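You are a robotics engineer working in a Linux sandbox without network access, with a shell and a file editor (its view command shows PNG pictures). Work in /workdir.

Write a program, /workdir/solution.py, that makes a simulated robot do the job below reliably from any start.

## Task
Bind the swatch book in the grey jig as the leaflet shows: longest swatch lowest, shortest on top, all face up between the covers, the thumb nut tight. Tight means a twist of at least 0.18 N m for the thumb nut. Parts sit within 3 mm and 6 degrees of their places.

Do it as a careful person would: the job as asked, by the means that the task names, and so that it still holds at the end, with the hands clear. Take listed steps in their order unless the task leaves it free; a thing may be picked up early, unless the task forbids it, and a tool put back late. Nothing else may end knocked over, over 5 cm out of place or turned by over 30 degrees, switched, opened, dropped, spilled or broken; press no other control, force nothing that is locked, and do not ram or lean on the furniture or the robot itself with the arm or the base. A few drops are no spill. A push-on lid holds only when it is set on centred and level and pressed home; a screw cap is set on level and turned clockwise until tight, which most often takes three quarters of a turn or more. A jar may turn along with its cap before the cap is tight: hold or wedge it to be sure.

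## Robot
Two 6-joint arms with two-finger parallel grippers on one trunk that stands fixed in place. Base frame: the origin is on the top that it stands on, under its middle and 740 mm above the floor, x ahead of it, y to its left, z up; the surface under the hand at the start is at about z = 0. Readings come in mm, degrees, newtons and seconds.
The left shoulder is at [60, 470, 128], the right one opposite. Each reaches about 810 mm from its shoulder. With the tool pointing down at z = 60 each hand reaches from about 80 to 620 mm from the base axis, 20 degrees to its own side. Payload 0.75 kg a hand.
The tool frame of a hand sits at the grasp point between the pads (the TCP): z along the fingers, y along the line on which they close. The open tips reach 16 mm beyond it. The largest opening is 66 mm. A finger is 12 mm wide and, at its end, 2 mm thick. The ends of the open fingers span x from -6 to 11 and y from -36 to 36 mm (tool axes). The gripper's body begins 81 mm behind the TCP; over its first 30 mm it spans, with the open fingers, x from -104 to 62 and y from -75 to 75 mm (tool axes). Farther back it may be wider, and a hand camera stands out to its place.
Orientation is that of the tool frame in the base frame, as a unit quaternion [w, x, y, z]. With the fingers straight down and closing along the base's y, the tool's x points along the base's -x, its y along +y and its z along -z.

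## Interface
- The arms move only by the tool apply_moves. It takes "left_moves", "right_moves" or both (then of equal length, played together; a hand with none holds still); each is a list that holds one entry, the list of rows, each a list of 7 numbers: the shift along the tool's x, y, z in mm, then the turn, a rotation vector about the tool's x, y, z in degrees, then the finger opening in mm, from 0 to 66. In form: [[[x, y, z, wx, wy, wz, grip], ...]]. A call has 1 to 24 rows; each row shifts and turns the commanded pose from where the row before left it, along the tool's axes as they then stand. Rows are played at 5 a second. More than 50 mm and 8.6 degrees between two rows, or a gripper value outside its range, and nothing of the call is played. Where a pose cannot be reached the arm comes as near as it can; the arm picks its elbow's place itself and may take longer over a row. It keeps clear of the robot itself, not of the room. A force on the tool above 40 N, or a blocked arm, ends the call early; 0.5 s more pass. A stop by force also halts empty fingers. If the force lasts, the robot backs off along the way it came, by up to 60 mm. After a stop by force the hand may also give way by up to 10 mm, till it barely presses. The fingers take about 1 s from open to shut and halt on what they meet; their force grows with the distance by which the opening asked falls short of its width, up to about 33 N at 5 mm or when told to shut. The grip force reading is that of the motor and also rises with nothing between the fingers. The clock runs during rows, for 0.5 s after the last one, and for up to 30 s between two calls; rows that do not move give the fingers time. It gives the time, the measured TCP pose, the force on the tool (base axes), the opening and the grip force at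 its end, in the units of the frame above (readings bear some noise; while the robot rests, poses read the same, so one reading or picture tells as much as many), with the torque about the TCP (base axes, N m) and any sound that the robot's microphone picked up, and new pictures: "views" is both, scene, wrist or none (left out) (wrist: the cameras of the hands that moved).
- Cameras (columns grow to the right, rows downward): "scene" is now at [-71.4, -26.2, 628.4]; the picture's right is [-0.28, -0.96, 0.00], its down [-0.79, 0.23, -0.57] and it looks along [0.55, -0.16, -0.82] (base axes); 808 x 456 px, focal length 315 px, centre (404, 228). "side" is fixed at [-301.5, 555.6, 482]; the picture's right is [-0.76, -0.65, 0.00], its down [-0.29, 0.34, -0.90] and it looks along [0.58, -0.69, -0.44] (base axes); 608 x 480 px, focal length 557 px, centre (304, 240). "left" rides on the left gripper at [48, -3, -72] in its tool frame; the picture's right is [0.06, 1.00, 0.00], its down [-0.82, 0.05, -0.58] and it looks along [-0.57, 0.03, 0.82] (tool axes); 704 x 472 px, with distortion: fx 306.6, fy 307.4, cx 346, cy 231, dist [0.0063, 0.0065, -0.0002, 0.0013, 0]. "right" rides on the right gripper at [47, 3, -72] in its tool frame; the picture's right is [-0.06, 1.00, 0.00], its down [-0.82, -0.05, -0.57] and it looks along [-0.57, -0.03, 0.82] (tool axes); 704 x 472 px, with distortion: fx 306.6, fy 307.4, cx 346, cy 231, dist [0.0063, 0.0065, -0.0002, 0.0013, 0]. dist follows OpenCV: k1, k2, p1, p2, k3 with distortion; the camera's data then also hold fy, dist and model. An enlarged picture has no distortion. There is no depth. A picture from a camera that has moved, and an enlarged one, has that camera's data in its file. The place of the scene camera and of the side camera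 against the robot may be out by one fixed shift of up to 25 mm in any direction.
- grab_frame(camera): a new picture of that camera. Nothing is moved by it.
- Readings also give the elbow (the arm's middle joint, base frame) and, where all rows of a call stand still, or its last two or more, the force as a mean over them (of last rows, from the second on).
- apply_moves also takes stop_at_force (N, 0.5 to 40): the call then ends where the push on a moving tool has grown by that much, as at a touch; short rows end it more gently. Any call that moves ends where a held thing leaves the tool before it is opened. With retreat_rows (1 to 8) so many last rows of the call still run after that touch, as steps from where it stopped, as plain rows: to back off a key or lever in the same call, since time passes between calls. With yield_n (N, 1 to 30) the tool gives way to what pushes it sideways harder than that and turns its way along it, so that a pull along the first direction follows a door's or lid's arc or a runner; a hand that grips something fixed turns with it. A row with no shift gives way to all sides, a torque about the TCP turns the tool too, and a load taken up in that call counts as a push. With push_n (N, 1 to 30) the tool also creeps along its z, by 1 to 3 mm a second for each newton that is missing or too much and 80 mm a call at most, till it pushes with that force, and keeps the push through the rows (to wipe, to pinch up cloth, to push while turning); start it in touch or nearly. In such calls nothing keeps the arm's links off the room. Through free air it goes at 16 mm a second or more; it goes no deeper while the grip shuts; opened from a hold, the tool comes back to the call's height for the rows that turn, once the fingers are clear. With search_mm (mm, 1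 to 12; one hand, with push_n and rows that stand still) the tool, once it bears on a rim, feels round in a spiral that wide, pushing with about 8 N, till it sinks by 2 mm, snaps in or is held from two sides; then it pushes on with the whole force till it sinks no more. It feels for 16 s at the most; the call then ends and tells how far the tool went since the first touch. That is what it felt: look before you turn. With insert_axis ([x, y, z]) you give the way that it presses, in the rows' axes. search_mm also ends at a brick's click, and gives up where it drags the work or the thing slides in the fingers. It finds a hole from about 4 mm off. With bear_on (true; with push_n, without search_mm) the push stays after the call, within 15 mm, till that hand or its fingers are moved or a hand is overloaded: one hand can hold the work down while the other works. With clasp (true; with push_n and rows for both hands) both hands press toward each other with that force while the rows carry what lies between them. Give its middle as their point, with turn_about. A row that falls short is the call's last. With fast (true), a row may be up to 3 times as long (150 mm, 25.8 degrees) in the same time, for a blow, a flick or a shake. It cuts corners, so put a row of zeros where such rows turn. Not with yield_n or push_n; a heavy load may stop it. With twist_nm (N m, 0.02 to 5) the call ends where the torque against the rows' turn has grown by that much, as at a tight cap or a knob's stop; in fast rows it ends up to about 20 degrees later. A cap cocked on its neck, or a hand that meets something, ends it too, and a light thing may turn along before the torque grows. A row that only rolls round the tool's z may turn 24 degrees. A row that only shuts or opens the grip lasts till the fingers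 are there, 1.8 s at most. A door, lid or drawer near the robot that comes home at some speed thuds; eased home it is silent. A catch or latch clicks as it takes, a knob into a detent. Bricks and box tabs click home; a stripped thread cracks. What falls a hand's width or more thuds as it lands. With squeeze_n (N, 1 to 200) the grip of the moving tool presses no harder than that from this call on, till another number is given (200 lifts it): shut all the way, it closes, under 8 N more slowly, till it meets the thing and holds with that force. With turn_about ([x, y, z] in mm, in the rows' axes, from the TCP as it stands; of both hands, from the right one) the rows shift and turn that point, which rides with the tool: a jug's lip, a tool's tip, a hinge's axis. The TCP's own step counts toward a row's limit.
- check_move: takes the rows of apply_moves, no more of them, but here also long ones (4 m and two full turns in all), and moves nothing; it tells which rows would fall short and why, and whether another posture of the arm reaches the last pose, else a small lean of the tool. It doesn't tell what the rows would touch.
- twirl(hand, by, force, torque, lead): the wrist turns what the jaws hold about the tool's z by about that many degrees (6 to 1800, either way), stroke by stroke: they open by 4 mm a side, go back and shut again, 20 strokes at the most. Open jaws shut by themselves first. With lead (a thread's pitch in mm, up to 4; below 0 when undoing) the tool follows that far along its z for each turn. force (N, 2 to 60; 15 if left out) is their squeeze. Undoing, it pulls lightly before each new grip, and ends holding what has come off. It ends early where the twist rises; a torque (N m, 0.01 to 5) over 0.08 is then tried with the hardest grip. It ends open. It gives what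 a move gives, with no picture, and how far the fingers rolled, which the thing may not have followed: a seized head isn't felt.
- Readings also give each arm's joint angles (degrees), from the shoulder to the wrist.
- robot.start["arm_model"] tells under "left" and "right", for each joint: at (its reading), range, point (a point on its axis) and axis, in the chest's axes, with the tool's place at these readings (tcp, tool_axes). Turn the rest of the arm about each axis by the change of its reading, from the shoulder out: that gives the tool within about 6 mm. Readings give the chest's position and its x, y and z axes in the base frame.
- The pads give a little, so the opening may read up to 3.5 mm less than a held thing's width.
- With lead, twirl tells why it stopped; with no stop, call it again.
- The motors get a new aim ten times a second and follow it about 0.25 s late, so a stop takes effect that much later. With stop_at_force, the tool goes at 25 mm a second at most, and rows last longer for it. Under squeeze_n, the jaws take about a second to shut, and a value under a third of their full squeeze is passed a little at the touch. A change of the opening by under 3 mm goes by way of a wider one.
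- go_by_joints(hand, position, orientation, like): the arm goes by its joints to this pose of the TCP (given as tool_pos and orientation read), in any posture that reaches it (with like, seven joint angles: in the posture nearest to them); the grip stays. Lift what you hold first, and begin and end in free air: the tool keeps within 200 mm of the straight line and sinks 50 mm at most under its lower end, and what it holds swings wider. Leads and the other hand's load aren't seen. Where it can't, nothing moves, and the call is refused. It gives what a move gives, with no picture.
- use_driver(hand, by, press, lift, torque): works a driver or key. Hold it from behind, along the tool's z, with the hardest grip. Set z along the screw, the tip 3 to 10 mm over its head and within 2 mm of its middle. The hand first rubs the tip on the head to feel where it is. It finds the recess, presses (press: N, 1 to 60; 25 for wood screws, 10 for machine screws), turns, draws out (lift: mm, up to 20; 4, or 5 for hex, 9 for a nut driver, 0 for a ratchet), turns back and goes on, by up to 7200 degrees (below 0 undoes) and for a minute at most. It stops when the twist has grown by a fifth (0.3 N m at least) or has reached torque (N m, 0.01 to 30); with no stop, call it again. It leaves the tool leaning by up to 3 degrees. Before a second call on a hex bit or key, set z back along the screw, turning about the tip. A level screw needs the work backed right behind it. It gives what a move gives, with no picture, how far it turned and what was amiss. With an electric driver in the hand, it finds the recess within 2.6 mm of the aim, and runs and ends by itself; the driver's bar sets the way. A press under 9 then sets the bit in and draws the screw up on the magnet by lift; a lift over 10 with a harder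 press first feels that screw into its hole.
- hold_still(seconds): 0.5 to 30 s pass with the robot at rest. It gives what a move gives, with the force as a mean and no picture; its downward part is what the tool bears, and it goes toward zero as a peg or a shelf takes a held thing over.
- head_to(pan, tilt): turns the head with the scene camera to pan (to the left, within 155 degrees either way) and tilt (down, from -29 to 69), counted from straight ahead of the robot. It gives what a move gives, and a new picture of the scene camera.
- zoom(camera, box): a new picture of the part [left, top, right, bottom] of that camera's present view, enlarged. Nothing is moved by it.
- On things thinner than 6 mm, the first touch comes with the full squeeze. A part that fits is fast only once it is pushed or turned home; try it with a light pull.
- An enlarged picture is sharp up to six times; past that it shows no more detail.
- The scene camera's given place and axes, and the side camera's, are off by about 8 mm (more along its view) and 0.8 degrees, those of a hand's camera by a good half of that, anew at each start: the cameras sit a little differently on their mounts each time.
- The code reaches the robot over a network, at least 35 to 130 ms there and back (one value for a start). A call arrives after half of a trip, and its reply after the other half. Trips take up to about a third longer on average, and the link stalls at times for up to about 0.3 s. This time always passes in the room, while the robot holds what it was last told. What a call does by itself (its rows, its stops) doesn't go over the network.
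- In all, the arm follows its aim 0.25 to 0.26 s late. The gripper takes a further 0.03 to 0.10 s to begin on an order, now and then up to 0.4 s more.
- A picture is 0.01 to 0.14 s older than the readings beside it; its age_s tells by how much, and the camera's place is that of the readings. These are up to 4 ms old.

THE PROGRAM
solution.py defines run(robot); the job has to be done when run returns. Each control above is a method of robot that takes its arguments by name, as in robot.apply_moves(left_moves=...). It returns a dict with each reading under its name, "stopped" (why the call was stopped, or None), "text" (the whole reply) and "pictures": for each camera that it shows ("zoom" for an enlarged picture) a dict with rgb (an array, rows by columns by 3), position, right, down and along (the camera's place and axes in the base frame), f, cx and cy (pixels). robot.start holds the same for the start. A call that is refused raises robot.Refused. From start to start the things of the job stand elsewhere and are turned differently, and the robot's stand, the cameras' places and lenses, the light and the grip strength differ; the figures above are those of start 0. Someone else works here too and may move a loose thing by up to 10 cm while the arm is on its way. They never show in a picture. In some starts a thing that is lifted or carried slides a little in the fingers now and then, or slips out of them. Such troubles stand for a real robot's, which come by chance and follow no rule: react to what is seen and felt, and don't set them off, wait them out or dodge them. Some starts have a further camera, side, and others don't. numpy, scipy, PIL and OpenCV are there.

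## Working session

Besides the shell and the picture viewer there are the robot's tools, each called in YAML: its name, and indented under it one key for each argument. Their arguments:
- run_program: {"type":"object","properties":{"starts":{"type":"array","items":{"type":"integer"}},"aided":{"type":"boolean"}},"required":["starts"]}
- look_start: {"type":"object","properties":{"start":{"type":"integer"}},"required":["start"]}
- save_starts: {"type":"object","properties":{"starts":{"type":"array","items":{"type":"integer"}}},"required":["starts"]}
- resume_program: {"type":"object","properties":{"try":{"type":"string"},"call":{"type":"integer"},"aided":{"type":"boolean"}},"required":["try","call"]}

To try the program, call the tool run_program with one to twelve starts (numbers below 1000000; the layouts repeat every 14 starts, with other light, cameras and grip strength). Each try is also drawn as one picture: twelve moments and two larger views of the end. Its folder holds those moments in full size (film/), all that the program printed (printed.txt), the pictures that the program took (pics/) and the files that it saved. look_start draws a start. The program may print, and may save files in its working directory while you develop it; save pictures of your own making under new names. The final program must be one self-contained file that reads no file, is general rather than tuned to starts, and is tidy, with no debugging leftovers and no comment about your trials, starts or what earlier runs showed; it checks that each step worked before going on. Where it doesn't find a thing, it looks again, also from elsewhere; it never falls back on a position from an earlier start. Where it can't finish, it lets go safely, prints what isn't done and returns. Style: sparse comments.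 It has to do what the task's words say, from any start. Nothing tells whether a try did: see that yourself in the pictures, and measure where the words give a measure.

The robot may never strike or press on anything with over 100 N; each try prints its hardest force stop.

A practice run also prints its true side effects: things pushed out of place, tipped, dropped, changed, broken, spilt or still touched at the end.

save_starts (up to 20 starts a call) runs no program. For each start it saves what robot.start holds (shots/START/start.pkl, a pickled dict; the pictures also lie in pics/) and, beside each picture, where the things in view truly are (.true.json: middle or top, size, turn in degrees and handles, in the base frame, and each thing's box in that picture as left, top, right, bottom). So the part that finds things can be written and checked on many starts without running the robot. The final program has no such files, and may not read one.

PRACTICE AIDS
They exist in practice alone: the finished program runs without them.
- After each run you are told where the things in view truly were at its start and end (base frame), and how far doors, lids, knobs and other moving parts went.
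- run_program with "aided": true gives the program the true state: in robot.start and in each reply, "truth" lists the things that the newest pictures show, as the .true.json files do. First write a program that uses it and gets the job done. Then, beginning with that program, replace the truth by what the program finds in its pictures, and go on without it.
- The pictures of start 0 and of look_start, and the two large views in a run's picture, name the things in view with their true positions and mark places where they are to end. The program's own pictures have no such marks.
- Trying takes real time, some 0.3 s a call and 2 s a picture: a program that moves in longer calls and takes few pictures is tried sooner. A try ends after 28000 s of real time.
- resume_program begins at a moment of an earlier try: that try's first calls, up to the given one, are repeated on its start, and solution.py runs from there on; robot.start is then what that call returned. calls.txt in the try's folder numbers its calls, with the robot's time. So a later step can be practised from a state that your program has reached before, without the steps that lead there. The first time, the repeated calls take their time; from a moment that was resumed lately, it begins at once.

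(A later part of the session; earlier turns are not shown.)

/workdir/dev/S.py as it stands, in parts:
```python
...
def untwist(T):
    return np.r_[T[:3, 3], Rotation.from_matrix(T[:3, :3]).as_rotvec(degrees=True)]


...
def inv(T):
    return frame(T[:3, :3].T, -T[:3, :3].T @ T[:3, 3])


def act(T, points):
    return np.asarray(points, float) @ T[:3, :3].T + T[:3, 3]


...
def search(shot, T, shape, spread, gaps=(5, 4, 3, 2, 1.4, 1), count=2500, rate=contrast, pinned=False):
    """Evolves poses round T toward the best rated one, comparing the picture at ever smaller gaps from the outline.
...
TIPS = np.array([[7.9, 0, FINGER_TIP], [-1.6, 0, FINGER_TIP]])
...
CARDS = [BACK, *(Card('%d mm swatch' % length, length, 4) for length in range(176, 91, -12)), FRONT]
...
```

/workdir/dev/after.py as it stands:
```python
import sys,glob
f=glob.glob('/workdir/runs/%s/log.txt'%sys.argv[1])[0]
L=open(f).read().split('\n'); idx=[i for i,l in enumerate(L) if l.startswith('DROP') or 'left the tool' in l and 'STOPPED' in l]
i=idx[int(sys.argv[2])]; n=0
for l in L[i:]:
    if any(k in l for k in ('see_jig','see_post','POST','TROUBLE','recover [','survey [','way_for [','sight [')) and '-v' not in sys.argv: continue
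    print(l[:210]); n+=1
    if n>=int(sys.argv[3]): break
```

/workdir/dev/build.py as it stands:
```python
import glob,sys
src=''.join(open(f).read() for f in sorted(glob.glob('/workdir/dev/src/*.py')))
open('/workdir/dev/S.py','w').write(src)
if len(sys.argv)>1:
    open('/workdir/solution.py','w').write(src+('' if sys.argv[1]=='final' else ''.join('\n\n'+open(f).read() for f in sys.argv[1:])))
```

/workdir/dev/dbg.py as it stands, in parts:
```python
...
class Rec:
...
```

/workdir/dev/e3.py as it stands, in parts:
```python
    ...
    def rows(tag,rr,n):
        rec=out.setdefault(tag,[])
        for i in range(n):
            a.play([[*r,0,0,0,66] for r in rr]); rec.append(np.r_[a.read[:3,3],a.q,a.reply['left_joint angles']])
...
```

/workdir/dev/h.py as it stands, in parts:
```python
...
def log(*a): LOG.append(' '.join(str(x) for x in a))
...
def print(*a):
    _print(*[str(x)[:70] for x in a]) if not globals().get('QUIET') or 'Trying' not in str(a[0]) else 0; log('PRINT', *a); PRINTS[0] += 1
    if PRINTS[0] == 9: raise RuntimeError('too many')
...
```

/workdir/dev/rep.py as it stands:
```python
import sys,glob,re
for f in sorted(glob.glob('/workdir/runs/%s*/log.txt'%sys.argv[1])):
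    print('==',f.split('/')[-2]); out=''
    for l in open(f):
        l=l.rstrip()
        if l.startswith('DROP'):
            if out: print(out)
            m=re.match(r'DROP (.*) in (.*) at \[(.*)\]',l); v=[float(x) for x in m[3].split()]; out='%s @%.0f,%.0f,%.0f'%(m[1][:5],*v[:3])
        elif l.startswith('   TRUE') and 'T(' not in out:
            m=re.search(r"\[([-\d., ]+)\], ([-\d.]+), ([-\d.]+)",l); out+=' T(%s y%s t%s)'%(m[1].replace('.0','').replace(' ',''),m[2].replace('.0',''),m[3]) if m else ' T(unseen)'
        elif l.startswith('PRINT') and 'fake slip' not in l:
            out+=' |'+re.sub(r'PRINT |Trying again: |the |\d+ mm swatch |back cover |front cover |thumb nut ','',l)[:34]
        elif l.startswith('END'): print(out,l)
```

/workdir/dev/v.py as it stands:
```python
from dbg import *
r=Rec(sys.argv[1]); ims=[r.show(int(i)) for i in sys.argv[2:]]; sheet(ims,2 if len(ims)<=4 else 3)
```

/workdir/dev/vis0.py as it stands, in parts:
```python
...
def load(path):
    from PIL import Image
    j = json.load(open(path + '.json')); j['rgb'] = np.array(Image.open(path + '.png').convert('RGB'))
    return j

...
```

run_program:
  starts: [7,9]
  aided: true

```text
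start 7: the program ran to its end; ended at 682 s after 433 calls; force stops 0; side effects: none; picture: runs/041_start7/film.png
truly, at the start (base frame, mm): back cover middle [357.0, 229.0, 43.0], turned -2.0 degrees; grey swatch middle [244.0, -258.0, 18.0], turned -87.0 degrees; blue swatch middle [211.0, 238.0, 18.0], turned -87.0 degrees; green swatch middle [227.0, 68.0, 18.0], turned -87.0 degrees; yellow swatch middle [272.0, -426.0, 18.0], turned -87.0 degrees; orange swatch middle [224.0, 324.0, 18.0], turned -87.0 degrees; pink swatch middle [268.0, -171.0, 18.0], turned -87.0 degrees; purple swatch middle [284.0, -340.0, 18.0], turned -87.0 degrees; white swatch middle [252.0, 155.0, 18.0], turned -87.0 degrees; front cover middle [397.0, -188.0, 19.0], turned 168.0 degrees; thumb nut middle [392.0, -350.0, 8.0], turned -85.0 degrees; card rest middle [397.0, -188.0, 8.0], turned 168.0 degrees; card rest middle [246.0, -300.0, 8.0], turned -87.0 degrees; leaflet middle [567.0, 27.0, 133.0], turned -95.0 degrees; card rest middle [357.0, 229.0, 8.0], turned -2.0 degrees; card rest middle [213.0, 195.0, 8.0], turned -87.0 degrees
truly, at the end (base frame, mm): back cover middle [304.0, 19.0, 40.0], turned -49.0 degrees; grey swatch middle [244.0, -258.0, 18.0], turned -87.0 degrees; blue swatch middle [204.0, 228.0, 18.0], turned -84.0 degrees; green swatch middle [216.0, 66.0, 18.0], turned -85.0 degrees; yellow swatch middle [272.0, -426.0, 18.0], turned -87.0 degrees; orange swatch middle [204.0, 319.0, 18.0], turned -84.0 degrees; pink swatch middle [268.0, -171.0, 18.0], turned -87.0 degrees; purple swatch middle [284.0, -340.0, 18.0], turned -87.0 degrees; white swatch middle [239.0, 152.0, 18.0], turned -84.0 degrees; front cover middle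 [397.0, -188.0, 19.0], turned 168.0 degrees; thumb nut middle [392.0, -350.0, 8.0], turned -85.0 degrees; card rest middle [246.0, -300.0, 8.0], turned -87.0 degrees; card rest middle [369.0, 227.0, 8.0], turned -6.0 degrees; rolled sock middle [272.0, 485.0, 22.0], turned -23.0 degrees; rolled sock middle [344.0, 485.0, 22.0], turned 44.0 degrees; rolled sock middle [200.0, 485.0, 22.0], turned -90.0 degrees
Not done: the back cover could not be fitted. Still to be fitted: back

start 9: the program ran to its end; ended at 780 s after 504 calls; force stops 0; side effects: none; picture: runs/041_start9/film.png
truly, at the start (base frame, mm): back cover middle [466.0, 265.0, 43.0], turned 3.0 degrees; grey swatch middle [228.0, -143.0, 18.0], turned -109.0 degrees; blue swatch middle [320.0, 344.0, 18.0], turned -91.0 degrees; green swatch middle [323.0, 174.0, 18.0], turned -91.0 degrees; yellow swatch middle [189.0, -310.0, 18.0], turned -109.0 degrees; orange swatch middle [339.0, 429.0, 18.0], turned -91.0 degrees; pink swatch middle [284.0, -73.0, 18.0], turned -109.0 degrees; purple swatch middle [234.0, -235.0, 18.0], turned -109.0 degrees; white swatch middle [355.0, 259.0, 18.0], turned -91.0 degrees; front cover middle [450.0, -6.0, 19.0], turned -168.0 degrees; thumb nut middle [497.0, -225.0, 8.0], turned -66.0 degrees; card rest middle [319.0, 302.0, 8.0], turned -91.0 degrees; card rest middle [466.0, 265.0, 8.0], turned 3.0 degrees; card rest middle [450.0, -6.0, 8.0], turned -168.0 degrees; card rest middle [214.0, -183.0, 8.0], turned -109.0 degrees; leaflet middle [654.0, 35.0, 133.0], turned -93.0 degrees
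truly, at the end (base frame, mm): back cover middle [297.0, 50.0, 47.0], turned -90.0 degrees; grey swatch middle [302.0, 50.0, 27.0], turned -90.0 degrees; blue swatch middle [308.0, 49.0, 31.0], turned -90.0 degrees; green swatch middle [322.0, 151.0, 5.0], turned -90.0 degrees; yellow swatch middle [189.0, -308.0, 18.0], turned -109.0 degrees; orange swatch middle [340.0, 453.0, 18.0], turned -91.0 degrees; pink swatch middle [284.0, -71.0, 18.0], turned -107.0 degrees; purple swatch middle [234.0, -233.0, 18.0], turned -109.0 degrees; white swatch middle [354.0, 283.0, 18.0], turned -91.0 degrees; front cover middle [450.0, -6.0, 19.0], turned -168.0 degrees; thumb nut middle [497.0, -225.0, 8.0], turned -66.0 degrees; card rest middle [465.0, 265.0, 8.0], turned 3.0 degrees; card rest middle [319.0, 327.0, 8.0], turned -91.0 degrees; card rest middle [450.0, -6.0, 8.0], turned -168.0 degrees; card rest middle [214.0, -181.0, 8.0], turned -109.0 degrees; leaflet middle [654.0, 35.0, 133.0], turned -93.0 degrees
^^^^^^^^^^^^^^^^^^^^^^^^^^
  File "solution.py", line 1396, in print
```

```bash
cd /workdir/dev; python3 rep.py 041 | cut -c1-400; python3 after.py 041_start7 0 70 | cut -c1-170
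```

```text
== 041_start7
back  @34,282,95 T(352,229,43 y0 t0) |left hand met something: stopped i |left hand met something: stopped i |fingers missed back cover |fingers missed back cover |fingers missed back cover |Not done: could not be fitted. Sti END real 653 calls 433
== 041_start9
back  @2,2,98 T(301,67,72 y-84 t16)
176 m @-12,-34,91 T(265,-43,22 y-97 t0)
164 m @0,0,88 |has slipped out
152 m @0,11,95 T(321,124,10 y-91 t6) |fingers missed 152 mm swatch |fingers missed 152 mm swatch |fingers missed 152 mm swatch |fingers missed 152 mm swatch |fingers missed 152 mm swatch |fingers missed 152 mm swatch |fingers missed 152 mm swatch |fingers missed 152 mm swatch |^^^^^^^^^^^^^^^^^^^^^^^^^^ END real 758 calls 504
DROP back cover in move/move at [ 33.9 282.4  95.2   1.4  -0.   67. ] call 35
    mv travel/goto miss [ 73.4 227.1  -3.6] F [-2.3, 1.8, -1.0] w 0.0 part [ 33.9 282.4  95.2   1.4  -0.   67. ]
PRINT Trying again: the left hand met something: fake slip
   TRUE [('back cover', [352.0, 229.0, 43.0], 0.0, 0)]
   MAP 2
whereabouts ['back cover'] call 44 t 96
   PLACE [ 32.6 359.1  19.    5.4   4.1  90.4]
   way left (10, 0) True
  #25 look_for/match back cover [354.1 317.7  14.8  -0.1   4.1  90.1] d [ 6.4  7.2 -4.9 -3.5  3.5 -0.4] sup [0.9, 0.94, 0.43]
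seize ['left', 'back cover'] call 52 t 119
  #26 corrected/match back cover [356.6 310.6  23.3   1.2  -2.5  89.5] d [-12.3   2.4   1.2  -0.8  -2.3  -0.6] sup [1.0, 0.89, 0.0]
    sink seize2/seize True 0.2,1.5,6.5 -1.1,-1.0,3.6 0.3,-1.2,2.0 -0.1,-0.8,1.0 rot [-0.3 -0.4  0. ] F [1.2, -0.6, 2.2] elbow 106
  #27 corrected/match back cover [356.8 308.1  22.5   0.2  -0.5  89.4] d [-0.8 -0.7  1.1 -0.2 -0.4 -0.2] sup [1.0, 0.94, 0.0]
    sink seize2/seize True 0.1,-2.1,10.1 -0.2,2.1,5.4 -0.6,0.2,0.9 rot [-0.6 -0.   0. ] F [1.7, -0.6, 1.1] elbow 107
  STOPPED apply_moves stopped in row 6 (left hand): the held thing left the tool; the commanded pose is now the measured one
    mv rise/goto miss [-0.6 -0.5 -3.4] F [0.1, -0.6, 1.8] w 0.0 part [ 26.4 356.1  90.8  -0.3  -0.6  89.7]
PRINT Trying again: the left hand met something: stopped in row 6 (left hand): the held thing left the tool; the commanded pose is now the measured one
   TRUE [('back cover', [349.0, 231.0, 43.0], 1.0, 0)]
   MAP 3
whereabouts ['back cover'] call 72 t 146
   PLACE [ 29.9 359.6  19.8   5.3   4.4  90.4]
   way left (10, 0) True
  #33 look_for/match back cover [350.6 319.2  14.8   0.    4.2  90.3] d [ 7.5  7.9 -5.7 -3.5  3.2 -0.2] sup [0.93, 0.94, 0.48]
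seize ['left', 'back cover'] call 80 t 168
  #34 corrected/match back cover [353.3 312.7  23.2   0.9  -2.4  89.8] d [-11.7   2.6   1.1  -0.9  -2.1  -0.5] sup [0.99, 0.89, 0.0]
    sink seize2/seize True -0.3,0.3,6.5 0.1,0.8,2.4 0.3,0.5,1.2 -0.6,-1.8,0.5 rot [-0.4  0.1  0.1] F [-1.1, 0.1, 1.3] elbow 107
  #35 corrected/match back cover [353.3 310.1  22.4   0.3  -0.6  89.6] d [-1.1 -0.6  1.  -0.2 -0.5 -0.2] sup [1.0, 0.94, 0.0]
    sink seize2/seize True -0.4,-2.9,9.9 0.3,-0.1,6.5 -0.7,1.0,3.1 -0.5,0.6,0.2 0.6,0.5,-0.8 rot [-0.5 -0.  -0.4] F [1.0, -0.8, 0.5] elbow 108
  STOPPED apply_moves stopped in row 6 (left hand): the held thing left the tool; the commanded pose is now the measured one
    mv rise/goto miss [ 0.6  0.7 -1. ] F [-0.3, 0.3, 0.3] w 0.0 part [ 23.1 360.4  96.    1.   -0.7  90.4]
PRINT Trying again: the left hand met something: stopped in row 6 (left hand): the held thing left the tool; the commanded pose is now the measured one
   TRUE [('back cover', [315.0, 237.0, 36.0], 0.0, 21)]
   MAP 4
whereabouts ['back cover'] call 101 t 196
   PLACE [  2.2 365.6  19.5  -0.8  -3.4  90.9]
   way left (10, 0) True
  #41 look_for/match back cover [326.9 328.6  -1.9  -3.8  -2.7  89.3] d [ 10.2   5.4 -21.3  -1.5   2.4  -1.4] sup [1.0, 0.35, 0.45]
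  #42 look_for/match back cover [327.9 317.    2.5  -3.   -1.8  89.2] d [ -1.2   4.4 -16.6  -0.4   2.5  -1.5] sup [1.0, 0.11, 0.67]
seize ['left', 'back cover'] call 108 t 218
  #43 corrected/match back cover [328.  317.2  10.2  -0.2   0.7  89.1] d [-1.5 -7.2  5.2  0.3  0.5 -0.1] sup [0.96, 0.17, 0.0]
  #44 corrected/match back cover [328.4 316.6  11.5  -0.1  -0.1  88.8] d [-2.  -7.6  6.5 -0.1 -0.  -0.4] sup [0.97, 0.11, 0.0]
  #45 corrected/match back cover [327.9 317.1  10.2  -0.6   0.2  89.1] d [-1.6 -7.1  5.2 -0.2  0.5 -0.2] sup [0.97, 0.17, 0.0]
  #46 corrected/match back cover [325.5 322.9  11.2 -14.5  -8.4  90. ] d [  4.2  -4.6   6.2 -14.6   3.8   1.4] sup [1.0, 0.94, 0.0]
    sink seize2/seize False -1.4,-1.9,11.2 0.6,-2.8,11.4 5.7,-2.1,7.4 5.6,-1.6,6.3 6.5,-1.6,6.6 rot [-0.7 -2.  -0.1] F [0.6, 1.0, 7.9] elbow 128
  #47 corrected/match back cover [328.4 321.2  13.2 -15.   -8.7  87.5] d [-1.9 -3.3  1.1 -0.5  0.4 -2.5] sup [0.63, 0.72, 0.0]
  #48 corrected/match back cover [328.4 321.2  13.1 -15.2  -8.8  87.5] d [-1.9 -3.2  1.  -0.7  0.5 -2.4] sup [0.59, 0.83, 0.0]
    sink seize2/seize False 4.5,-1.4,14.2 5.8,-0.7,12.6 6.9,-1.3,11.2 7.2,-1.5,11.1 rot [-1.3 -1.4  0.4] F [1.0, 0.3, 6.6] elbow 128
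PRINT Trying again: the fingers missed the back cover
   TRUE [('back cover', [316.0, 236.0, 36.0], 0.0, 22)]
   MAP 5
whereabouts ['back cover'] call 130 t 254
   PLACE [  3.  365.2  17.   -9.9  -9.8  89.2]
   way left (0, 0) True
  #54 look_for/match back cover [328.3 326.3   5.5 -15.5 -13.5  88.4] d [  9.    6.4 -10.2  -6.    1.1  -0. ] sup [0.98, 1.0, 0.45]
seize ['left', 'back cover'] call 139 t 280
  #55 corrected/match back cover [328.7 313.3  15.4 -16.4 -15.6  87.8] d [-13.2  -3.6   9.   -2.   -0.6  -0.6] sup [0.96, 0.89, 0.0]
    sink seize2/seize False 1.1,1.7,7.5 1.2,-1.2,5.2 2.0,-2.2,3.6 2.7,-1.6,3.0 2.1,-1.7,2.4 1.9,-1.7,1.9 2.0,-1.7,1.6 1.6,-1.5,0.9 1.6,-1.8,0.8 rot [-0.3  0.5 -0.1] F [0.
  #56 corrected/match back cover [329.4 313.3  15.8 -16.5 -16.   87.8] d [ 0.  -0.8  0.1 -0.3 -0.2 -0. ] sup [1.0, 0.94, 0.0]
    sink seize2/seize False -2.5,-3.4,9.5 -0.3,-2.8,8.0 1.6,-3.1,6.6 2.3,-3.0,5.8 3.5,-3.7,6.1 rot [ 0.2 -1.  -0.2] F [1.0, 0.8, 2.9] elbow 131
PRINT Trying again: the fingers missed the back cover
   TRUE [('back cover', [318.0, 235.0, 35.0], -1.0, 22)]
   MAP 6
whereabouts ['back cover'] call 167 t 316
   PLACE [  7.7 364.1  15.  -10.4 -11.7  88.5]
   way left (0, 25) False
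  #59 look_for/match back cover [330.4 325.2   6.2 -16.1 -14.9  87.7] d [ 8.7  8.5 -6.9 -5.7  1.6 -0. ] sup [1.0, 0.95, 0.5]
seize ['left', 'back cover'] call 172 t 331
  #60 corrected/match back cover [330.6 312.5  15.1 -16.4 -16.2  87.1] d [-12.7  -3.5   8.1  -1.1  -0.5  -0.6] sup [1.0, 0.89, 0.0]
    sink seize2/seize True -1.4,-0.4,6.8 0.9,-1.5,5.8 -0.1,-0.6,0.1 rot [-0.1 -0.4  0.2] F [0.3, -1.1, 1.4] elbow 135
  #61 corrected/match back cover [331.2 311.8  15.9 -16.6 -16.5  87. ] d [-0.7 -0.9  0.6 -0.3 -0.1 -0. ] sup [1.0, 0.89, 0.0]
```

```bash
cd /workdir/dev && sed -n 56,68p ../runs/041_start7/calls.txt | cut -c1-260; grep -l "left the tool" ../runs/0[34]*/log.txt | while read f; do echo $f; grep -B3 -A1 "STOPPED.*left the tool" $f | grep -v "#" | cut -c1-190; done | head -70; cat mk.py
```

```text
56 126.1 s apply_moves
57 127.1 s apply_moves
58 128.1 s apply_moves
59 128.2 s grab_frame
60 129.8 s apply_moves
61 130.8 s apply_moves
62 132.5 s apply_moves
63 134.2 s apply_moves
64 136.1 s apply_moves
65 141.6 s apply_moves
66 143.7 s apply_moves
67 145.5 s apply_moves
68 146.7 s head_to
../runs/032_start10/log.txt
    sink add/seize True 1.1,2.1,6.8 0.5,0.5,3.3 -1.0,-1.3,0.5 rot [-0.7  0.2 -0.1] F [-0.5, -0.2, 1.3] elbow 66
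    sink add/seize True -1.8,-3.3,10.1 0.3,1.3,5.8 -0.3,-0.4,2.0 1.1,0.8,1.7 -0.7,0.7,-1.1 -1.0,-0.6,-1.6 -0.5,-0.5,-2.5 rot [-0.3  0.  -0.2] F [1.2, -1.1, 0.0] elbow 67
  STOPPED apply_moves stopped in row 6 (left hand): the held thing left the tool; the commanded pose is now the measured one
    mv rise/goto miss [-1.4 -0.7 -0.8] F [0.2, -0.4, -1.5] w 0.0 part [ 81.3 275.1  98.4  -0.    0.   91.3]
../runs/032_start11/log.txt
    sink add/seize True -0.8,-0.3,7.3 0.4,-0.4,3.4 0.1,0.1,0.6 rot [ 0.1 -0.  -0. ] F [1.1, 0.7, 1.6] elbow 114
    sink add/seize True -0.6,-2.5,9.9 0.6,1.6,3.9 0.9,0.1,1.3 0.7,0.2,1.1 -0.3,0.8,0.5 -0.6,-0.1,0.4 rot [0.3 0.3 0. ] F [0.4, -0.1, 0.6] elbow 114
  STOPPED apply_moves stopped in row 6 (left hand): the held thing left the tool; the commanded pose is now the measured one
    mv rise/goto miss [ 0.   0.6 -0.7] F [-0.1, -0.6, -0.3] w 0.1 part [  5.8 349.7  95.4  -0.3   0.   98.9]
../runs/032_start2/log.txt
   PUT [ 1.6 -0.2 70.  -0.6  0.2 -0.2] post [1.6 0.8]
lower ['right'] call 91 t 163
  STOPPED apply_moves stopped in row 1 (right hand): the held thing left the tool; the commanded pose is now the measured one
    sink settle/lower False 1.9,-0.3,38.2 0.6,0.2,30.9 -1.1,0.2,19.2 -2.0,-2.0,17.3 rot [-1.1  1.3 -0.1] F [-1.3, -1.8, -0.1] elbow 50
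../runs/038_start135/log.txt
    sink add/seize True -1.1,-0.6,11.0 0.2,1.0,5.9 -0.5,-0.4,3.1 0.1,-0.6,0.5 rot [0.4 0.1 0. ] F [1.5, -0.7, 2.4] elbow 130
put_in ['left'] call 253 t 381
hover ['left'] call 253 t 381
  STOPPED apply_moves stopped in row 15 (left hand): the held thing left the tool; the commanded pose is now the measured one
    mv travel/goto miss [ 3.  33.3 -7.8] F [3.9, -5.4, -0.4] w 0.2 part [ 2.9 33.8 89.2  1.2  0.   0.3]
../runs/038_start146/log.txt
hover ['left'] call 36 t 80
    sink put_in/hover True 3.4,3.6,13.7 1.4,0.8,8.4 0.6,-0.3,3.7 0.3,-0.3,-0.2 rot [1.6 0.3 0.1] F [0.0, -0.5, 1.0] elbow 72
  STOPPED apply_moves stopped in row 2 (left hand): the held thing left the tool; the commanded pose is now the measured one
    sink add/put_in False 0.3,-0.3,24.9 0.7,-1.4,17.1 -0.7,-0.1,7.7 -0.0,-0.8,4.4 -0.7,0.3,1.1 rot [ 1.6  0.3 -0.3] F [-0.5, -0.3, -0.2] elbow 75
../runs/039_start0/log.txt
    sink seize2/seize True -1.2,-0.0,7.4 0.0,0.3,4.7 0.4,0.8,1.8 -0.2,-0.2,-0.4 rot [ 0.2 -0.  -0.1] F [0.1, 2.3, 1.7] elbow 85
    sink seize2/seize True -0.6,-0.1,10.1 0.6,0.1,6.2 0.4,-0.1,3.8 0.1,-0.5,0.2 rot [ 0.3 -0.  -0. ] F [0.2, 0.7, 1.6] elbow 86
  STOPPED apply_moves stopped in row 4 (right hand): the held thing left the tool; the commanded pose is now the measured one
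    mv add/settle miss [-0.6 -0.8  0.2] F [0.2, 0.5, 0.0] w 0.1 part [-0.9 -0.9 71.2 -0.1 -0.  -0.2]
../runs/041_start7/log.txt
    sink seize2/seize True 0.2,1.5,6.5 -1.1,-1.0,3.6 0.3,-1.2,2.0 -0.1,-0.8,1.0 rot [-0.3 -0.4  0. ] F [1.2, -0.6, 2.2] elbow 106
    sink seize2/seize True 0.1,-2.1,10.1 -0.2,2.1,5.4 -0.6,0.2,0.9 rot [-0.6 -0.   0. ] F [1.7, -0.6, 1.1] elbow 107
  STOPPED apply_moves stopped in row 6 (left hand): the held thing left the tool; the commanded pose is now the measured one
    mv rise/goto miss [-0.6 -0.5 -3.4] F [0.1, -0.6, 1.8] w 0.0 part [ 26.4 356.1  90.8  -0.3  -0.6  89.7]
--
    sink seize2/seize True -0.3,0.3,6.5 0.1,0.8,2.4 0.3,0.5,1.2 -0.6,-1.8,0.5 rot [-0.4  0.1  0.1] F [-1.1, 0.1, 1.3] elbow 107
    sink seize2/seize True -0.4,-2.9,9.9 0.3,-0.1,6.5 -0.7,1.0,3.1 -0.5,0.6,0.2 0.6,0.5,-0.8 rot [-0.5 -0.  -0.4] F [1.0, -0.8, 0.5] elbow 108
  STOPPED apply_moves stopped in row 6 (left hand): the held thing left the tool; the commanded pose is now the measured one
    mv rise/goto miss [ 0.6  0.7 -1. ] F [-0.3, 0.3, 0.3] w 0.0 part [ 23.1 360.4  96.    1.   -0.7  90.4]
"""mk.py RUN CALL exp.py : solution.py = core + harness + state + experiment"""
import sys,pickle,subprocess,base64,zlib
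sys.path.insert(0,'/workdir/dev')
subprocess.run(['python3','/workdir/dev/build.py'])
from dbg import rundir
_,S=pickle.load(open(rundir(sys.argv[1])+'/more.pkl','rb'))
call=int(sys.argv[2])
if call not in S: print(sorted(S)); sys.exit(1)
open('/tmp/state.py','w').write("import base64,zlib\nBLOB=zlib.decompress(base64.b64decode(%r))\n"%base64.b64encode(zlib.compress(S[call])))
subprocess.run(['python3','/workdir/dev/build.py','/workdir/dev/h.py','/tmp/state.py',sys.argv[3]])
```

```bash
cd /workdir/dev && cat > t48.py <<'E'
from dbg import *
out={}
for d in sorted(glob.glob('/workdir/runs/03[278]*'))+sorted(glob.glob('/workdir/runs/039*')):
    try: r=Rec(d.split('/')[-1]); _,S=pickle.load(open(d+'/more.pkl','rb'))
    except Exception as e: continue
    hands=pickle.loads(S[min(S)])[1]; mounts={h['name']:h['mount'] for h in hands}
    hand=None; done=set(); L=open(d+'/log.txt').read().split('\n'); fresh=False
    for l in L:
        if l.startswith('seize ['): hand=l.split("'")[1]; fresh=True; corr=None
        if l.startswith('  #') and 'corrected' in l: corr=int(l.split()[0][1:])
        if l.startswith('    sink') and 'seize' in l: last=float(l.split(' rot')[0].split()[-1].split(',')[2])
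        if l.startswith('  #') and fresh and ('see_held' in l) and corr is not None:
            i=int(l.split()[0][1:]); tag,what,k,m,guess,spread,pose=r.fits[i]; fresh=False
            if what=='thumb nut': continue
            card={c.name:c for c in CARDS}[what]; tool=m['pose']@inv(mounts[hand])
            tips=act(inv(pose)@tool,TIPS); g=act(inv(guess)@tool,TIPS)
            out.setdefault((what,hand),[]).append((-tips[0,2]-card.thickness,-tips[1,2]-card.thickness,-g[0,2]-card.thickness,last,untwist(inv(guess)@pose)[4]))
for k in sorted(out):
    a=np.array(out[k]); print(k,len(a),'heel',np.percentile(a[:,0],[0,10,50,90,100]),'toe',np.percentile(a[:,1],[0,50]),'expected',np.percentile(a[:,2],[0,50]),'pitch d',np.percentile(a[:,4],[0,50,100]))
print(np.array(sorted(out['back cover','left'])))
E
python3 t48.py
```

```text
('104 mm swatch', 'right') 2 heel [-0.61 -0.24  1.22  2.68  3.05] toe [-0.76 -0.48] expected [-0.48  1.  ] pitch d [-0.24 -0.12 -0.01]
('116 mm swatch', 'right') 2 heel [1.19 1.26 1.53 1.8  1.86] toe [-1.2  -0.03] expected [0.66 1.  ] pitch d [-0.52 -0.26 -0.01]
('128 mm swatch', 'left') 2 heel [-4.13 -3.49 -0.93  1.63  2.27] toe [-3.71 -0.72] expected [0.64 0.98] pitch d [-3.58 -1.82 -0.06]
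('128 mm swatch', 'right') 1 heel [-0.09 -0.09 -0.09 -0.09 -0.09] toe [-0.05 -0.05] expected [-0.34 -0.34] pitch d [-0.1 -0.1 -0.1]
('140 mm swatch', 'right') 3 heel [-1.31 -1.18 -0.66  1.14  1.59] toe [-4.72 -1.02] expected [-1.33 -0.81] pitch d [-0.23 -0.13  0.33]
('152 mm swatch', 'left') 2 heel [0.33 0.48 1.06 1.64 1.79] toe [0.01 0.86] expected [0.66 0.83] pitch d [0.34 0.62 0.89]
('152 mm swatch', 'right') 6 heel [-1.08 -0.62  0.62  2.8   3.26] toe [-2.92  0.39] expected [-1.01  0.7 ] pitch d [-0.02  0.28  0.49]
('164 mm swatch', 'left') 6 heel [0.21 0.59 1.3  5.05 8.18] toe [-1.4   1.09] expected [0.29 1.07] pitch d [-5.49  0.08  0.38]
('164 mm swatch', 'right') 4 heel [-1.28 -1.26 -0.86 -0.23 -0.12] toe [-1.18 -0.78] expected [-1.71 -1.36] pitch d [-0.76 -0.5   0.86]
('176 mm swatch', 'left') 9 heel [-0.66 -0.43  1.56  3.1   3.55] toe [-3.67 -1.32] expected [-1.67 -0.45] pitch d [-1.91  0.1   0.49]
('176 mm swatch', 'right') 11 heel [-2.52 -1.7   0.89  2.19  2.58] toe [-2.67  0.61] expected [-3.16  0.38] pitch d [-3.77  0.32  0.63]
('92 mm swatch', 'left') 1 heel [0.87 0.87 0.87 0.87 0.87] toe [0.81 0.81] expected [0.67 0.67] pitch d [0.36 0.36 0.36]
('92 mm swatch', 'right') 15 heel [-0.61 -0.45  0.29  1.03  2.4 ] toe [-0.61  0.5 ] expected [-0.96  0.1 ] pitch d [-3.3  -1.67  0.47]
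('back cover', 'left') 10 heel [-0.73 -0.01  1.34  2.96  3.33] toe [-2.38  1.05] expected [-0.67  1.34] pitch d [-1.15  0.14  0.56]
('back cover', 'right') 4 heel [-0.73 -0.67 -0.37  1.97  2.89] toe [-4.16 -0.47] expected [-1.07 -0.49] pitch d [-0.14  0.02  0.32]
('front cover', 'left') 1 heel [0.12 0.12 0.12 0.12 0.12] toe [0.1 0.1] expected [0.38 0.38] pitch d [0.21 0.21 0.21]
('front cover', 'right') 1 heel [2.9 2.9 2.9 2.9 2.9] toe [5.32 5.32] expected [2.75 2.75] pitch d [0.45 0.45 0.45]
[[-0.73 -2.38 -0.67  0.6   0.56]
 [ 0.07  0.17  2.85 -1.3  -1.15]
 [ 1.15  1.04  0.54  0.6   0.19]
 [ 1.22  1.16  0.49  0.9   0.42]
 [ 1.26  1.07  0.73  0.9   0.41]
 [ 1.41  1.48  1.57 -0.1  -0.25]
 [ 2.08  0.43  2.06 -0.4   0.03]
 [ 2.46  2.32  1.11  0.4   0.34]
 [ 2.92  3.08  1.99 -1.    0.08]
 [ 3.33  0.02  2.88 -2.   -0.06]]
```

```bash
cd /workdir/dev && cat > ../solution.py <<'E'
import cv2, numpy as np
def run(robot):
    ims=[]
    def note(r):
        print(r['t'], r['left_tool_pos'], r['left_width'], r['left_finger_force'], r['left_wrist_force'], r['stopped'])
        p=robot.grab_frame(camera='left')['pictures']['left']['rgb']; ims.append(p)
    note(robot.start)
    for i in range(5):
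        note(robot.apply_moves(left_moves=[[[0,0,-5,0,0,0,0]]]))
    cv2.imwrite('lift.png',np.vstack([np.hstack(ims[:3]),np.hstack(ims[3:])])[...,::-1])
E
```

```text
(no output)
```

resume_program:
  try: "041_start7"
  call: 63
  aided: true

```text
start 7: the program ran to its end; ended at 139 s after 11 calls; force stops 0; side effects: swatch back is still touched; picture: runs/042_start7/film.png
truly, at the start (base frame, mm): back cover middle [357.0, 229.0, 43.0], turned -2.0 degrees; grey swatch middle [244.0, -258.0, 18.0], turned -87.0 degrees; blue swatch middle [211.0, 238.0, 18.0], turned -87.0 degrees; green swatch middle [227.0, 68.0, 18.0], turned -87.0 degrees; yellow swatch middle [272.0, -426.0, 18.0], turned -87.0 degrees; orange swatch middle [224.0, 324.0, 18.0], turned -87.0 degrees; pink swatch middle [268.0, -171.0, 18.0], turned -87.0 degrees; purple swatch middle [284.0, -340.0, 18.0], turned -87.0 degrees; white swatch middle [252.0, 155.0, 18.0], turned -87.0 degrees; front cover middle [397.0, -188.0, 19.0], turned 168.0 degrees; thumb nut middle [392.0, -350.0, 8.0], turned -85.0 degrees; card rest middle [397.0, -188.0, 8.0], turned 168.0 degrees; card rest middle [246.0, -300.0, 8.0], turned -87.0 degrees; leaflet middle [567.0, 27.0, 133.0], turned -95.0 degrees; card rest middle [357.0, 229.0, 8.0], turned -2.0 degrees; card rest middle [213.0, 195.0, 8.0], turned -87.0 degrees
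truly, at the end (base frame, mm): back cover middle [353.0, 222.0, 131.0], turned 1.0 degrees; grey swatch middle [244.0, -258.0, 18.0], turned -87.0 degrees; blue swatch middle [211.0, 238.0, 18.0], turned -87.0 degrees; green swatch middle [227.0, 68.0, 18.0], turned -87.0 degrees; yellow swatch middle [272.0, -426.0, 18.0], turned -87.0 degrees; orange swatch middle [224.0, 324.0, 18.0], turned -87.0 degrees; pink swatch middle [268.0, -171.0, 18.0], turned -87.0 degrees; purple swatch middle [284.0, -340.0, 18.0], turned -87.0 degrees; white swatch middle [252.0, 155.0, 18.0], turned -87.0 degrees; front cover middle [397.0, -188.0, 19.0], turned 168.0 degrees; thumb nut middle [392.0, -350.0, 8.0], turned -85.0 degrees; card rest middle [357.0, 229.0, 8.0], turned -2.0 degrees; card rest middle [213.0, 195.0, 8.0], turned -87.0 degrees; card rest middle [246.0, -300.0, 8.0], turned -87.0 degrees; rolled sock middle [344.0, 485.0, 22.0], turned 44.0 degrees; rolled sock middle [272.0, 485.0, 22.0], turned -23.0 degrees
133.5 [352.5, 249.2, 103.5] 52.9 32.7 [-0.1, -0.1, -3.5] None
134.5 [353.5, 248.0, 107.9] 52.9 33.2 [-0.4, -0.9, -3.4] None
135.6 [352.9, 248.6, 113.0] 52.9 32.4 [-0.4, 0.0, -3.4] None
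136.5 [354.6, 247.1, 118.6] 52.9 33.2 [-0.7, 0.6, -3.0] None
137.5 [354.6, 246.8, 122.6] 52.9 32.8 [-0.2, -0.2, -3.2] None
138.5 [355.3, 246.2, 127.9] 52.9 33.3 [-0.4, 0.3, -4.0] None
```

```bash
cd /workdir/dev && cat > t49.py <<'E'
import glob,re,numpy as np
np.set_printoptions(precision=1,suppress=True,linewidth=200)
n=0; rows=[]
for f in sorted(glob.glob('/workdir/runs/03[2-9]*/log.txt')+glob.glob('/workdir/runs/04*/log.txt')):
    fresh=False; prev=None; ev=[]; k=0
    for l in open(f):
        if l.startswith('seize ['): fresh=True; prev=None
        if l.startswith('DROP'): fresh=False
        m=re.search(r'#\d+ (\S+) (.*?) \[(.*)\] d \[(.*)\] sup (.*)',l)
        if m and fresh and ('see_held' in m[1]):
            d=np.array([float(x) for x in m[4].split()]); fresh=False; n+=1; k+=1; rows.append(d)
            if np.abs(d[:3]).max()>3 or abs(d[4])>2.5: ev.append('%s %s'%(m[2][:5],d[[0,2,4]]))
        if 'STOPPED' in l and 'left the tool' in l: ev.append('LOST')
    if ev: print(f.split('/')[-2],k,'; '.join(ev))
print(n,np.percentile(rows,[2,10,50,90,98],axis=0))
E
python3 t49.py
```

```text
032_start10 12 LOST; front [ 1.5 -3.3  4.3]
032_start11 11 LOST; back  [3.2 0.4 0.4]; 152 m [-0.4  1.6 -4.2]; 104 m [ 1.6 -3.4  2.6]; 92 mm [ 2.6  1.8 -3.2]
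032_start2 13 LOST
032_start3 11 104 m [ 0.8 -6.   4. ]
037_start23 13 92 mm [-0.3 -2.2  2.9]
037_start27 11 140 m [-0.1  2.2 -4.1]
038_start135 5 LOST
038_start146 1 LOST
038_start190 16 back  [0.8 0.1 0.2]
038_start201 11 176 m [-3.7  4.2 -1.7]
038_start223 12 92 mm [-0.2  3.9 -4.4]
039_start0 28 176 m [-0.3  2.2 -3.8]; 164 m [-0.8  2.  -5.5]; 128 m [ 0.7 -1.8 -3.6]; 92 mm [-0.1  1.7 -2.8]; 92 mm [ 0.1  3.1 -2.8]; 92 mm [ 1.6  3.3 -2.9]; 92 mm [ 0.2  2.4 -2.7]; LOST; 92 mm [ 1.1  2.9 -3.3]
039_start4 6 164 m [-5.4  8.1 -1.7]; 140 m [-0.6  0.3 -0.1]
039_start5 9 176 m [ 1.5  4.  -1.9]; 176 m [ 0.5  3.5 -0. ]
041_start7 8 LOST; LOST; back  [-0.8 -4.9  2.7]
041_start9 5 164 m [ -1.   8. -10.]
503 [[-1.6 -1.5 -1.1 -0.9 -2.8 -1.1]
 [-0.6 -0.8 -0.2 -0.5 -0.3 -0.4]
 [ 0.1  0.   0.3  0.   0.1  0. ]
 [ 1.   0.8  1.3  0.4  0.5  0.4]
 [ 1.6  1.5  2.4  0.7  0.9  1. ]]
```

```bash
cd /workdir/dev && python3 after.py 041_start7 2 400 | grep -v "^  #\|MAP\|whereab\|PLACE\|mv " | cut -c1-210 | sed -n 18,110p
```

```text
    sink seize2/seize True -1.4,-0.4,6.8 0.9,-1.5,5.8 -0.1,-0.6,0.1 rot [-0.1 -0.4  0.2] F [0.3, -1.1, 1.4] elbow 135
    sink seize2/seize False -3.9,-1.6,8.9 -1.9,1.3,5.3 -1.2,1.0,3.4 -1.2,0.8,3.4 -1.2,0.7,3.6 -1.3,0.6,3.8 rot [-0.1 -1.8 -0.4] F [-1.6, 0.9, 10.7] elbow 137
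PRINT Trying again: the fingers missed the back cover
   TRUE [('back cover', [327.0, 236.0, 36.0], -4.0, 20)]
   way left (0, -35) False
seize ['left', 'back cover'] call 197 t 373
    sink seize2/seize True 1.2,1.7,5.9 0.5,1.2,3.1 -0.3,-1.0,1.1 -0.6,-0.2,0.3 rot [-0.3  0.3 -0.1] F [0.9, 0.2, 1.8] elbow 125
    sink seize2/seize False -4.1,-1.4,9.3 -2.0,0.5,7.3 -0.9,0.3,4.1 -0.8,0.1,3.9 -0.9,0.0,4.0 -1.2,0.1,3.8 rot [ 0.1 -1.1 -0.1] F [0.6, 1.4, 5.1] elbow 125
set_aside ['left'] call 211 t 392
    sink fetch/set_aside False -11.2,-6.8,19.7 -10.5,-6.8,19.3 -10.5,-6.8,19.3 rot [ 0.1 -1.3 -1. ] F [-7.1, 0.4, 3.2] elbow 68
   SPOT [339.4  79.8   5.    0.    0.   40. ]
   way left (0, 25) False
seize ['left', 'back cover'] call 229 t 414
    sink seize2/seize True 0.2,1.0,7.6 1.1,-0.4,3.2 0.7,-0.3,2.0 0.3,-0.3,0.4 rot [-0.6  0.6 -0.4] F [0.6, -2.4, 1.7] elbow 58
    sink seize2/seize True 3.0,-2.3,10.2 1.9,0.5,7.0 0.9,0.2,4.2 0.6,0.6,-0.3 0.2,0.3,-0.3 rot [-0.1  1.7  0.4] F [-0.8, 1.8, 2.4] elbow 58
set_aside ['left'] call 242 t 431
  CHECK right hand would fall short: row 1, 2 (row 1: the arm would meet the other arm; short by 106.0 mm and 11.0 degrees; no clear posture reaches the last 
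    sink fetch/set_aside False 2.5,0.4,19.9 0.7,-0.8,14.2 -0.2,-0.7,7.3 -0.2,-0.9,5.6 0.0,-1.1,5.6 0.1,-1.2,5.7 rot [-0.7 -0.  -0. ] F [3.3, -2.9, 6.5] elbow 72
   SPOT [339.4  79.8   5.    0.    0.   40. ]
   way left (0, 25) False
seize ['left', 'back cover'] call 257 t 448
    sink seize2/seize True 0.9,0.5,7.5 -0.2,-0.5,4.7 -0.2,-0.2,2.1 -0.4,0.1,-0.5 rot [-0.4  0.1 -0.1] F [0.4, -1.4, 1.7] elbow 82
    sink seize2/seize True -0.0,0.5,9.2 0.1,1.6,4.2 0.8,0.5,2.3 0.6,0.6,1.0 -0.7,-0.6,-1.5 -0.8,-0.4,-2.0 0.6,0.4,-2.4 rot [-0.4 -0.2 -0.2] F [-0.4, -0.3, 1.0] elbow 82
set_aside ['left'] call 273 t 470
  CHECK right hand would fall short: row 1, 2 (row 1: the arm would meet the other arm; short by 58.0 mm and 6.0 degrees; no clear posture reaches the last po
    sink fetch/set_aside False -1.1,-0.5,19.3 -0.7,-1.4,13.3 -0.5,-1.8,7.9 -0.6,-1.9,6.1 -0.4,-1.9,6.0 -0.3,-1.9,6.1 rot [-0.4 -0.9 -0.1] F [-2.9, 4.1, 3.2] elbow 74
   SPOT [339.4  79.8   5.    0.    0.   40. ]
   way left (0, 25) False
seize ['left', 'back cover'] call 288 t 488
    sink seize2/seize True 1.7,0.3,9.3 0.1,-0.6,6.4 -0.1,-0.1,2.9 -0.6,0.7,0.3 rot [-0.3 -0.1 -0.1] F [0.6, 0.0, 2.1] elbow 82
    sink seize2/seize True -0.7,1.0,10.4 -0.2,1.9,4.0 0.5,1.1,1.4 -1.1,-0.1,0.4 0.5,0.7,-0.8 -1.1,-0.4,-0.9 0.6,0.2,-1.2 rot [-0.7 -0.9 -0.4] F [1.6, -0.8, 2.1] elbow 83
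set_aside ['left'] call 304 t 509
  CHECK right hand would fall short: row 1, 2 (row 1: the arm would meet the other arm; short by 52.0 mm and 6.0 degrees; no clear posture reaches the last po
    sink fetch/set_aside False 0.5,-2.1,20.9 -0.7,-3.9,16.1 -1.6,-3.1,6.9 -1.0,-1.4,5.5 -0.9,-1.3,5.4 -0.7,-1.3,5.5 rot [ 0.7 -1.  -0.2] F [1.1, -0.3, 6.6] elbow 74
   SPOT [339.4  79.8   5.    0.    0.   40. ]
   way left (0, 25) False
seize ['left', 'back cover'] call 319 t 527
    sink seize2/seize True 2.5,1.2,8.3 -0.8,0.0,4.1 -0.2,-0.1,0.9 rot [-0.3  0.5 -0.2] F [-0.4, 0.5, 1.9] elbow 82
    sink seize2/seize True -0.2,0.5,10.7 0.1,1.3,6.0 0.8,-0.3,2.9 -0.3,-0.1,-0.2 rot [-0.4  0.3  0.3] F [0.2, -1.2, 1.7] elbow 82
set_aside ['left'] call 330 t 544
  CHECK right hand would fall short: row 1, 2 (row 1: the arm would meet the other arm; short by 58.0 mm and 6.0 degrees; no clear posture reaches the last po
    sink fetch/set_aside False -0.7,-1.8,17.9 -0.0,-1.5,12.8 0.5,-1.6,8.8 0.5,-0.7,5.7 0.5,-0.7,5.7 rot [-0.1 -0.4 -0. ] F [-0.2, -0.1, 5.0] elbow 73
   SPOT [339.4  79.8   5.    0.    0.   40. ]
   way left (0, 25) False
seize ['left', 'back cover'] call 344 t 561
    sink seize2/seize True 1.3,1.3,7.3 0.5,1.0,2.1 0.1,-0.1,1.4 -1.1,-0.9,0.7 rot [-0.1  0.4 -0.1] F [1.2, -0.5, 1.9] elbow 81
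    sink seize2/seize True -1.2,-0.4,10.5 -0.9,1.1,6.0 -0.2,0.3,2.0 -0.5,0.3,1.4 -0.6,0.4,1.2 -0.5,0.5,-0.6 rot [-0.1 -0.1  0.1] F [-0.3, 0.8, 1.8] elbow 82
set_aside ['left'] call 358 t 581
  CHECK right hand would fall short: row 1, 2 (row 1: the arm would meet the other arm; short by 57.0 mm and 6.0 degrees; no clear posture reaches the last po
    sink fetch/set_aside False -0.4,-0.9,20.5 -1.2,-2.4,14.1 -1.4,-2.2,6.9 -0.7,-1.4,5.8 -0.5,-1.4,5.8 -0.3,-1.4,5.8 rot [-0.  -1.1 -0.3] F [0.9, 0.7, 7.6] elbow 74
   SPOT [339.4  79.8   5.    0.    0.   40. ]
   way left (0, 25) False
seize ['left', 'back cover'] call 373 t 600
    sink seize2/seize True 0.1,1.3,7.7 -0.4,0.2,3.0 0.3,-1.4,2.2 1.0,-0.8,1.0 rot [-0.3 -0.  -0.1] F [0.8, 1.3, 2.1] elbow 81
    sink seize2/seize True 0.7,-0.4,10.8 -0.1,2.3,5.5 0.7,0.4,1.4 -0.3,1.1,-0.6 -0.3,1.0,-0.7 -1.1,-0.7,-0.4 -0.1,-0.8,-0.6 rot [-0.8 -0.2 -0.1] F [-0.6, 1.6, 0.2] elbow 82
set_aside ['left'] call 389 t 621
  CHECK right hand would fall short: row 1, 2 (row 1: the arm would meet the other arm; short by 57.0 mm and 6.0 degrees; no clear posture reaches the last po
    sink fetch/set_aside False 0.4,-1.4,18.3 -1.8,1.2,5.5 -1.6,1.1,5.3 -1.3,0.9,5.3 -0.7,0.5,5.4 -0.5,0.4,5.5 rot [-0.3 -0.5 -0.1] F [1.3, -1.9, 12.7] elbow 75
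   SPOT [339.4  79.8   5.    0.    0.   40. ]
   way left (0, 25) False
seize ['left', 'back cover'] call 406 t 641
    sink seize2/seize True 1.1,1.0,7.8 -0.1,-0.7,4.0 1.1,-0.2,2.3 -0.6,-1.7,0.9 rot [-0.2  0.2  0. ] F [1.8, -0.5, 2.1] elbow 82
    sink seize2/seize True -0.5,-1.0,10.5 -0.5,0.9,5.4 -0.7,1.1,1.4 -0.3,0.3,0.9 rot [-0.   0.1 -0.1] F [-0.4, 0.6, 1.2] elbow 83
set_aside ['left'] call 419 t 660
  CHECK right hand would fall short: row 1, 2 (row 1: the arm would meet the other arm; short by 58.0 mm and 6.0 degrees; no clear posture reaches the last po
    sink fetch/set_aside False 0.1,-0.4,19.1 -0.9,-0.0,14.1 -2.3,-1.7,7.0 -2.1,-1.6,5.8 -1.8,-1.8,5.9 -1.6,-1.8,5.9 rot [-0.4 -1.5 -0.4] F [1.1, -1.5, 6.5] elbow 74
   SPOT [339.4  79.8   5.    0.    0.   40. ]
PRINT Not done: the back cover could not be fitted. Still to be fitted: back cover, 176 mm swatch, 164 mm swatch, 152 mm swatch, 140 mm swatch, 128 mm swatch, 116 mm swatch, 104 mm swatch, 92 mm swatch, front c
END real 653 calls 433
```

```bash
cd /workdir/dev && python3 v.py 041_start7 54 55 56 59 60 61
```

```text
(no output)
```

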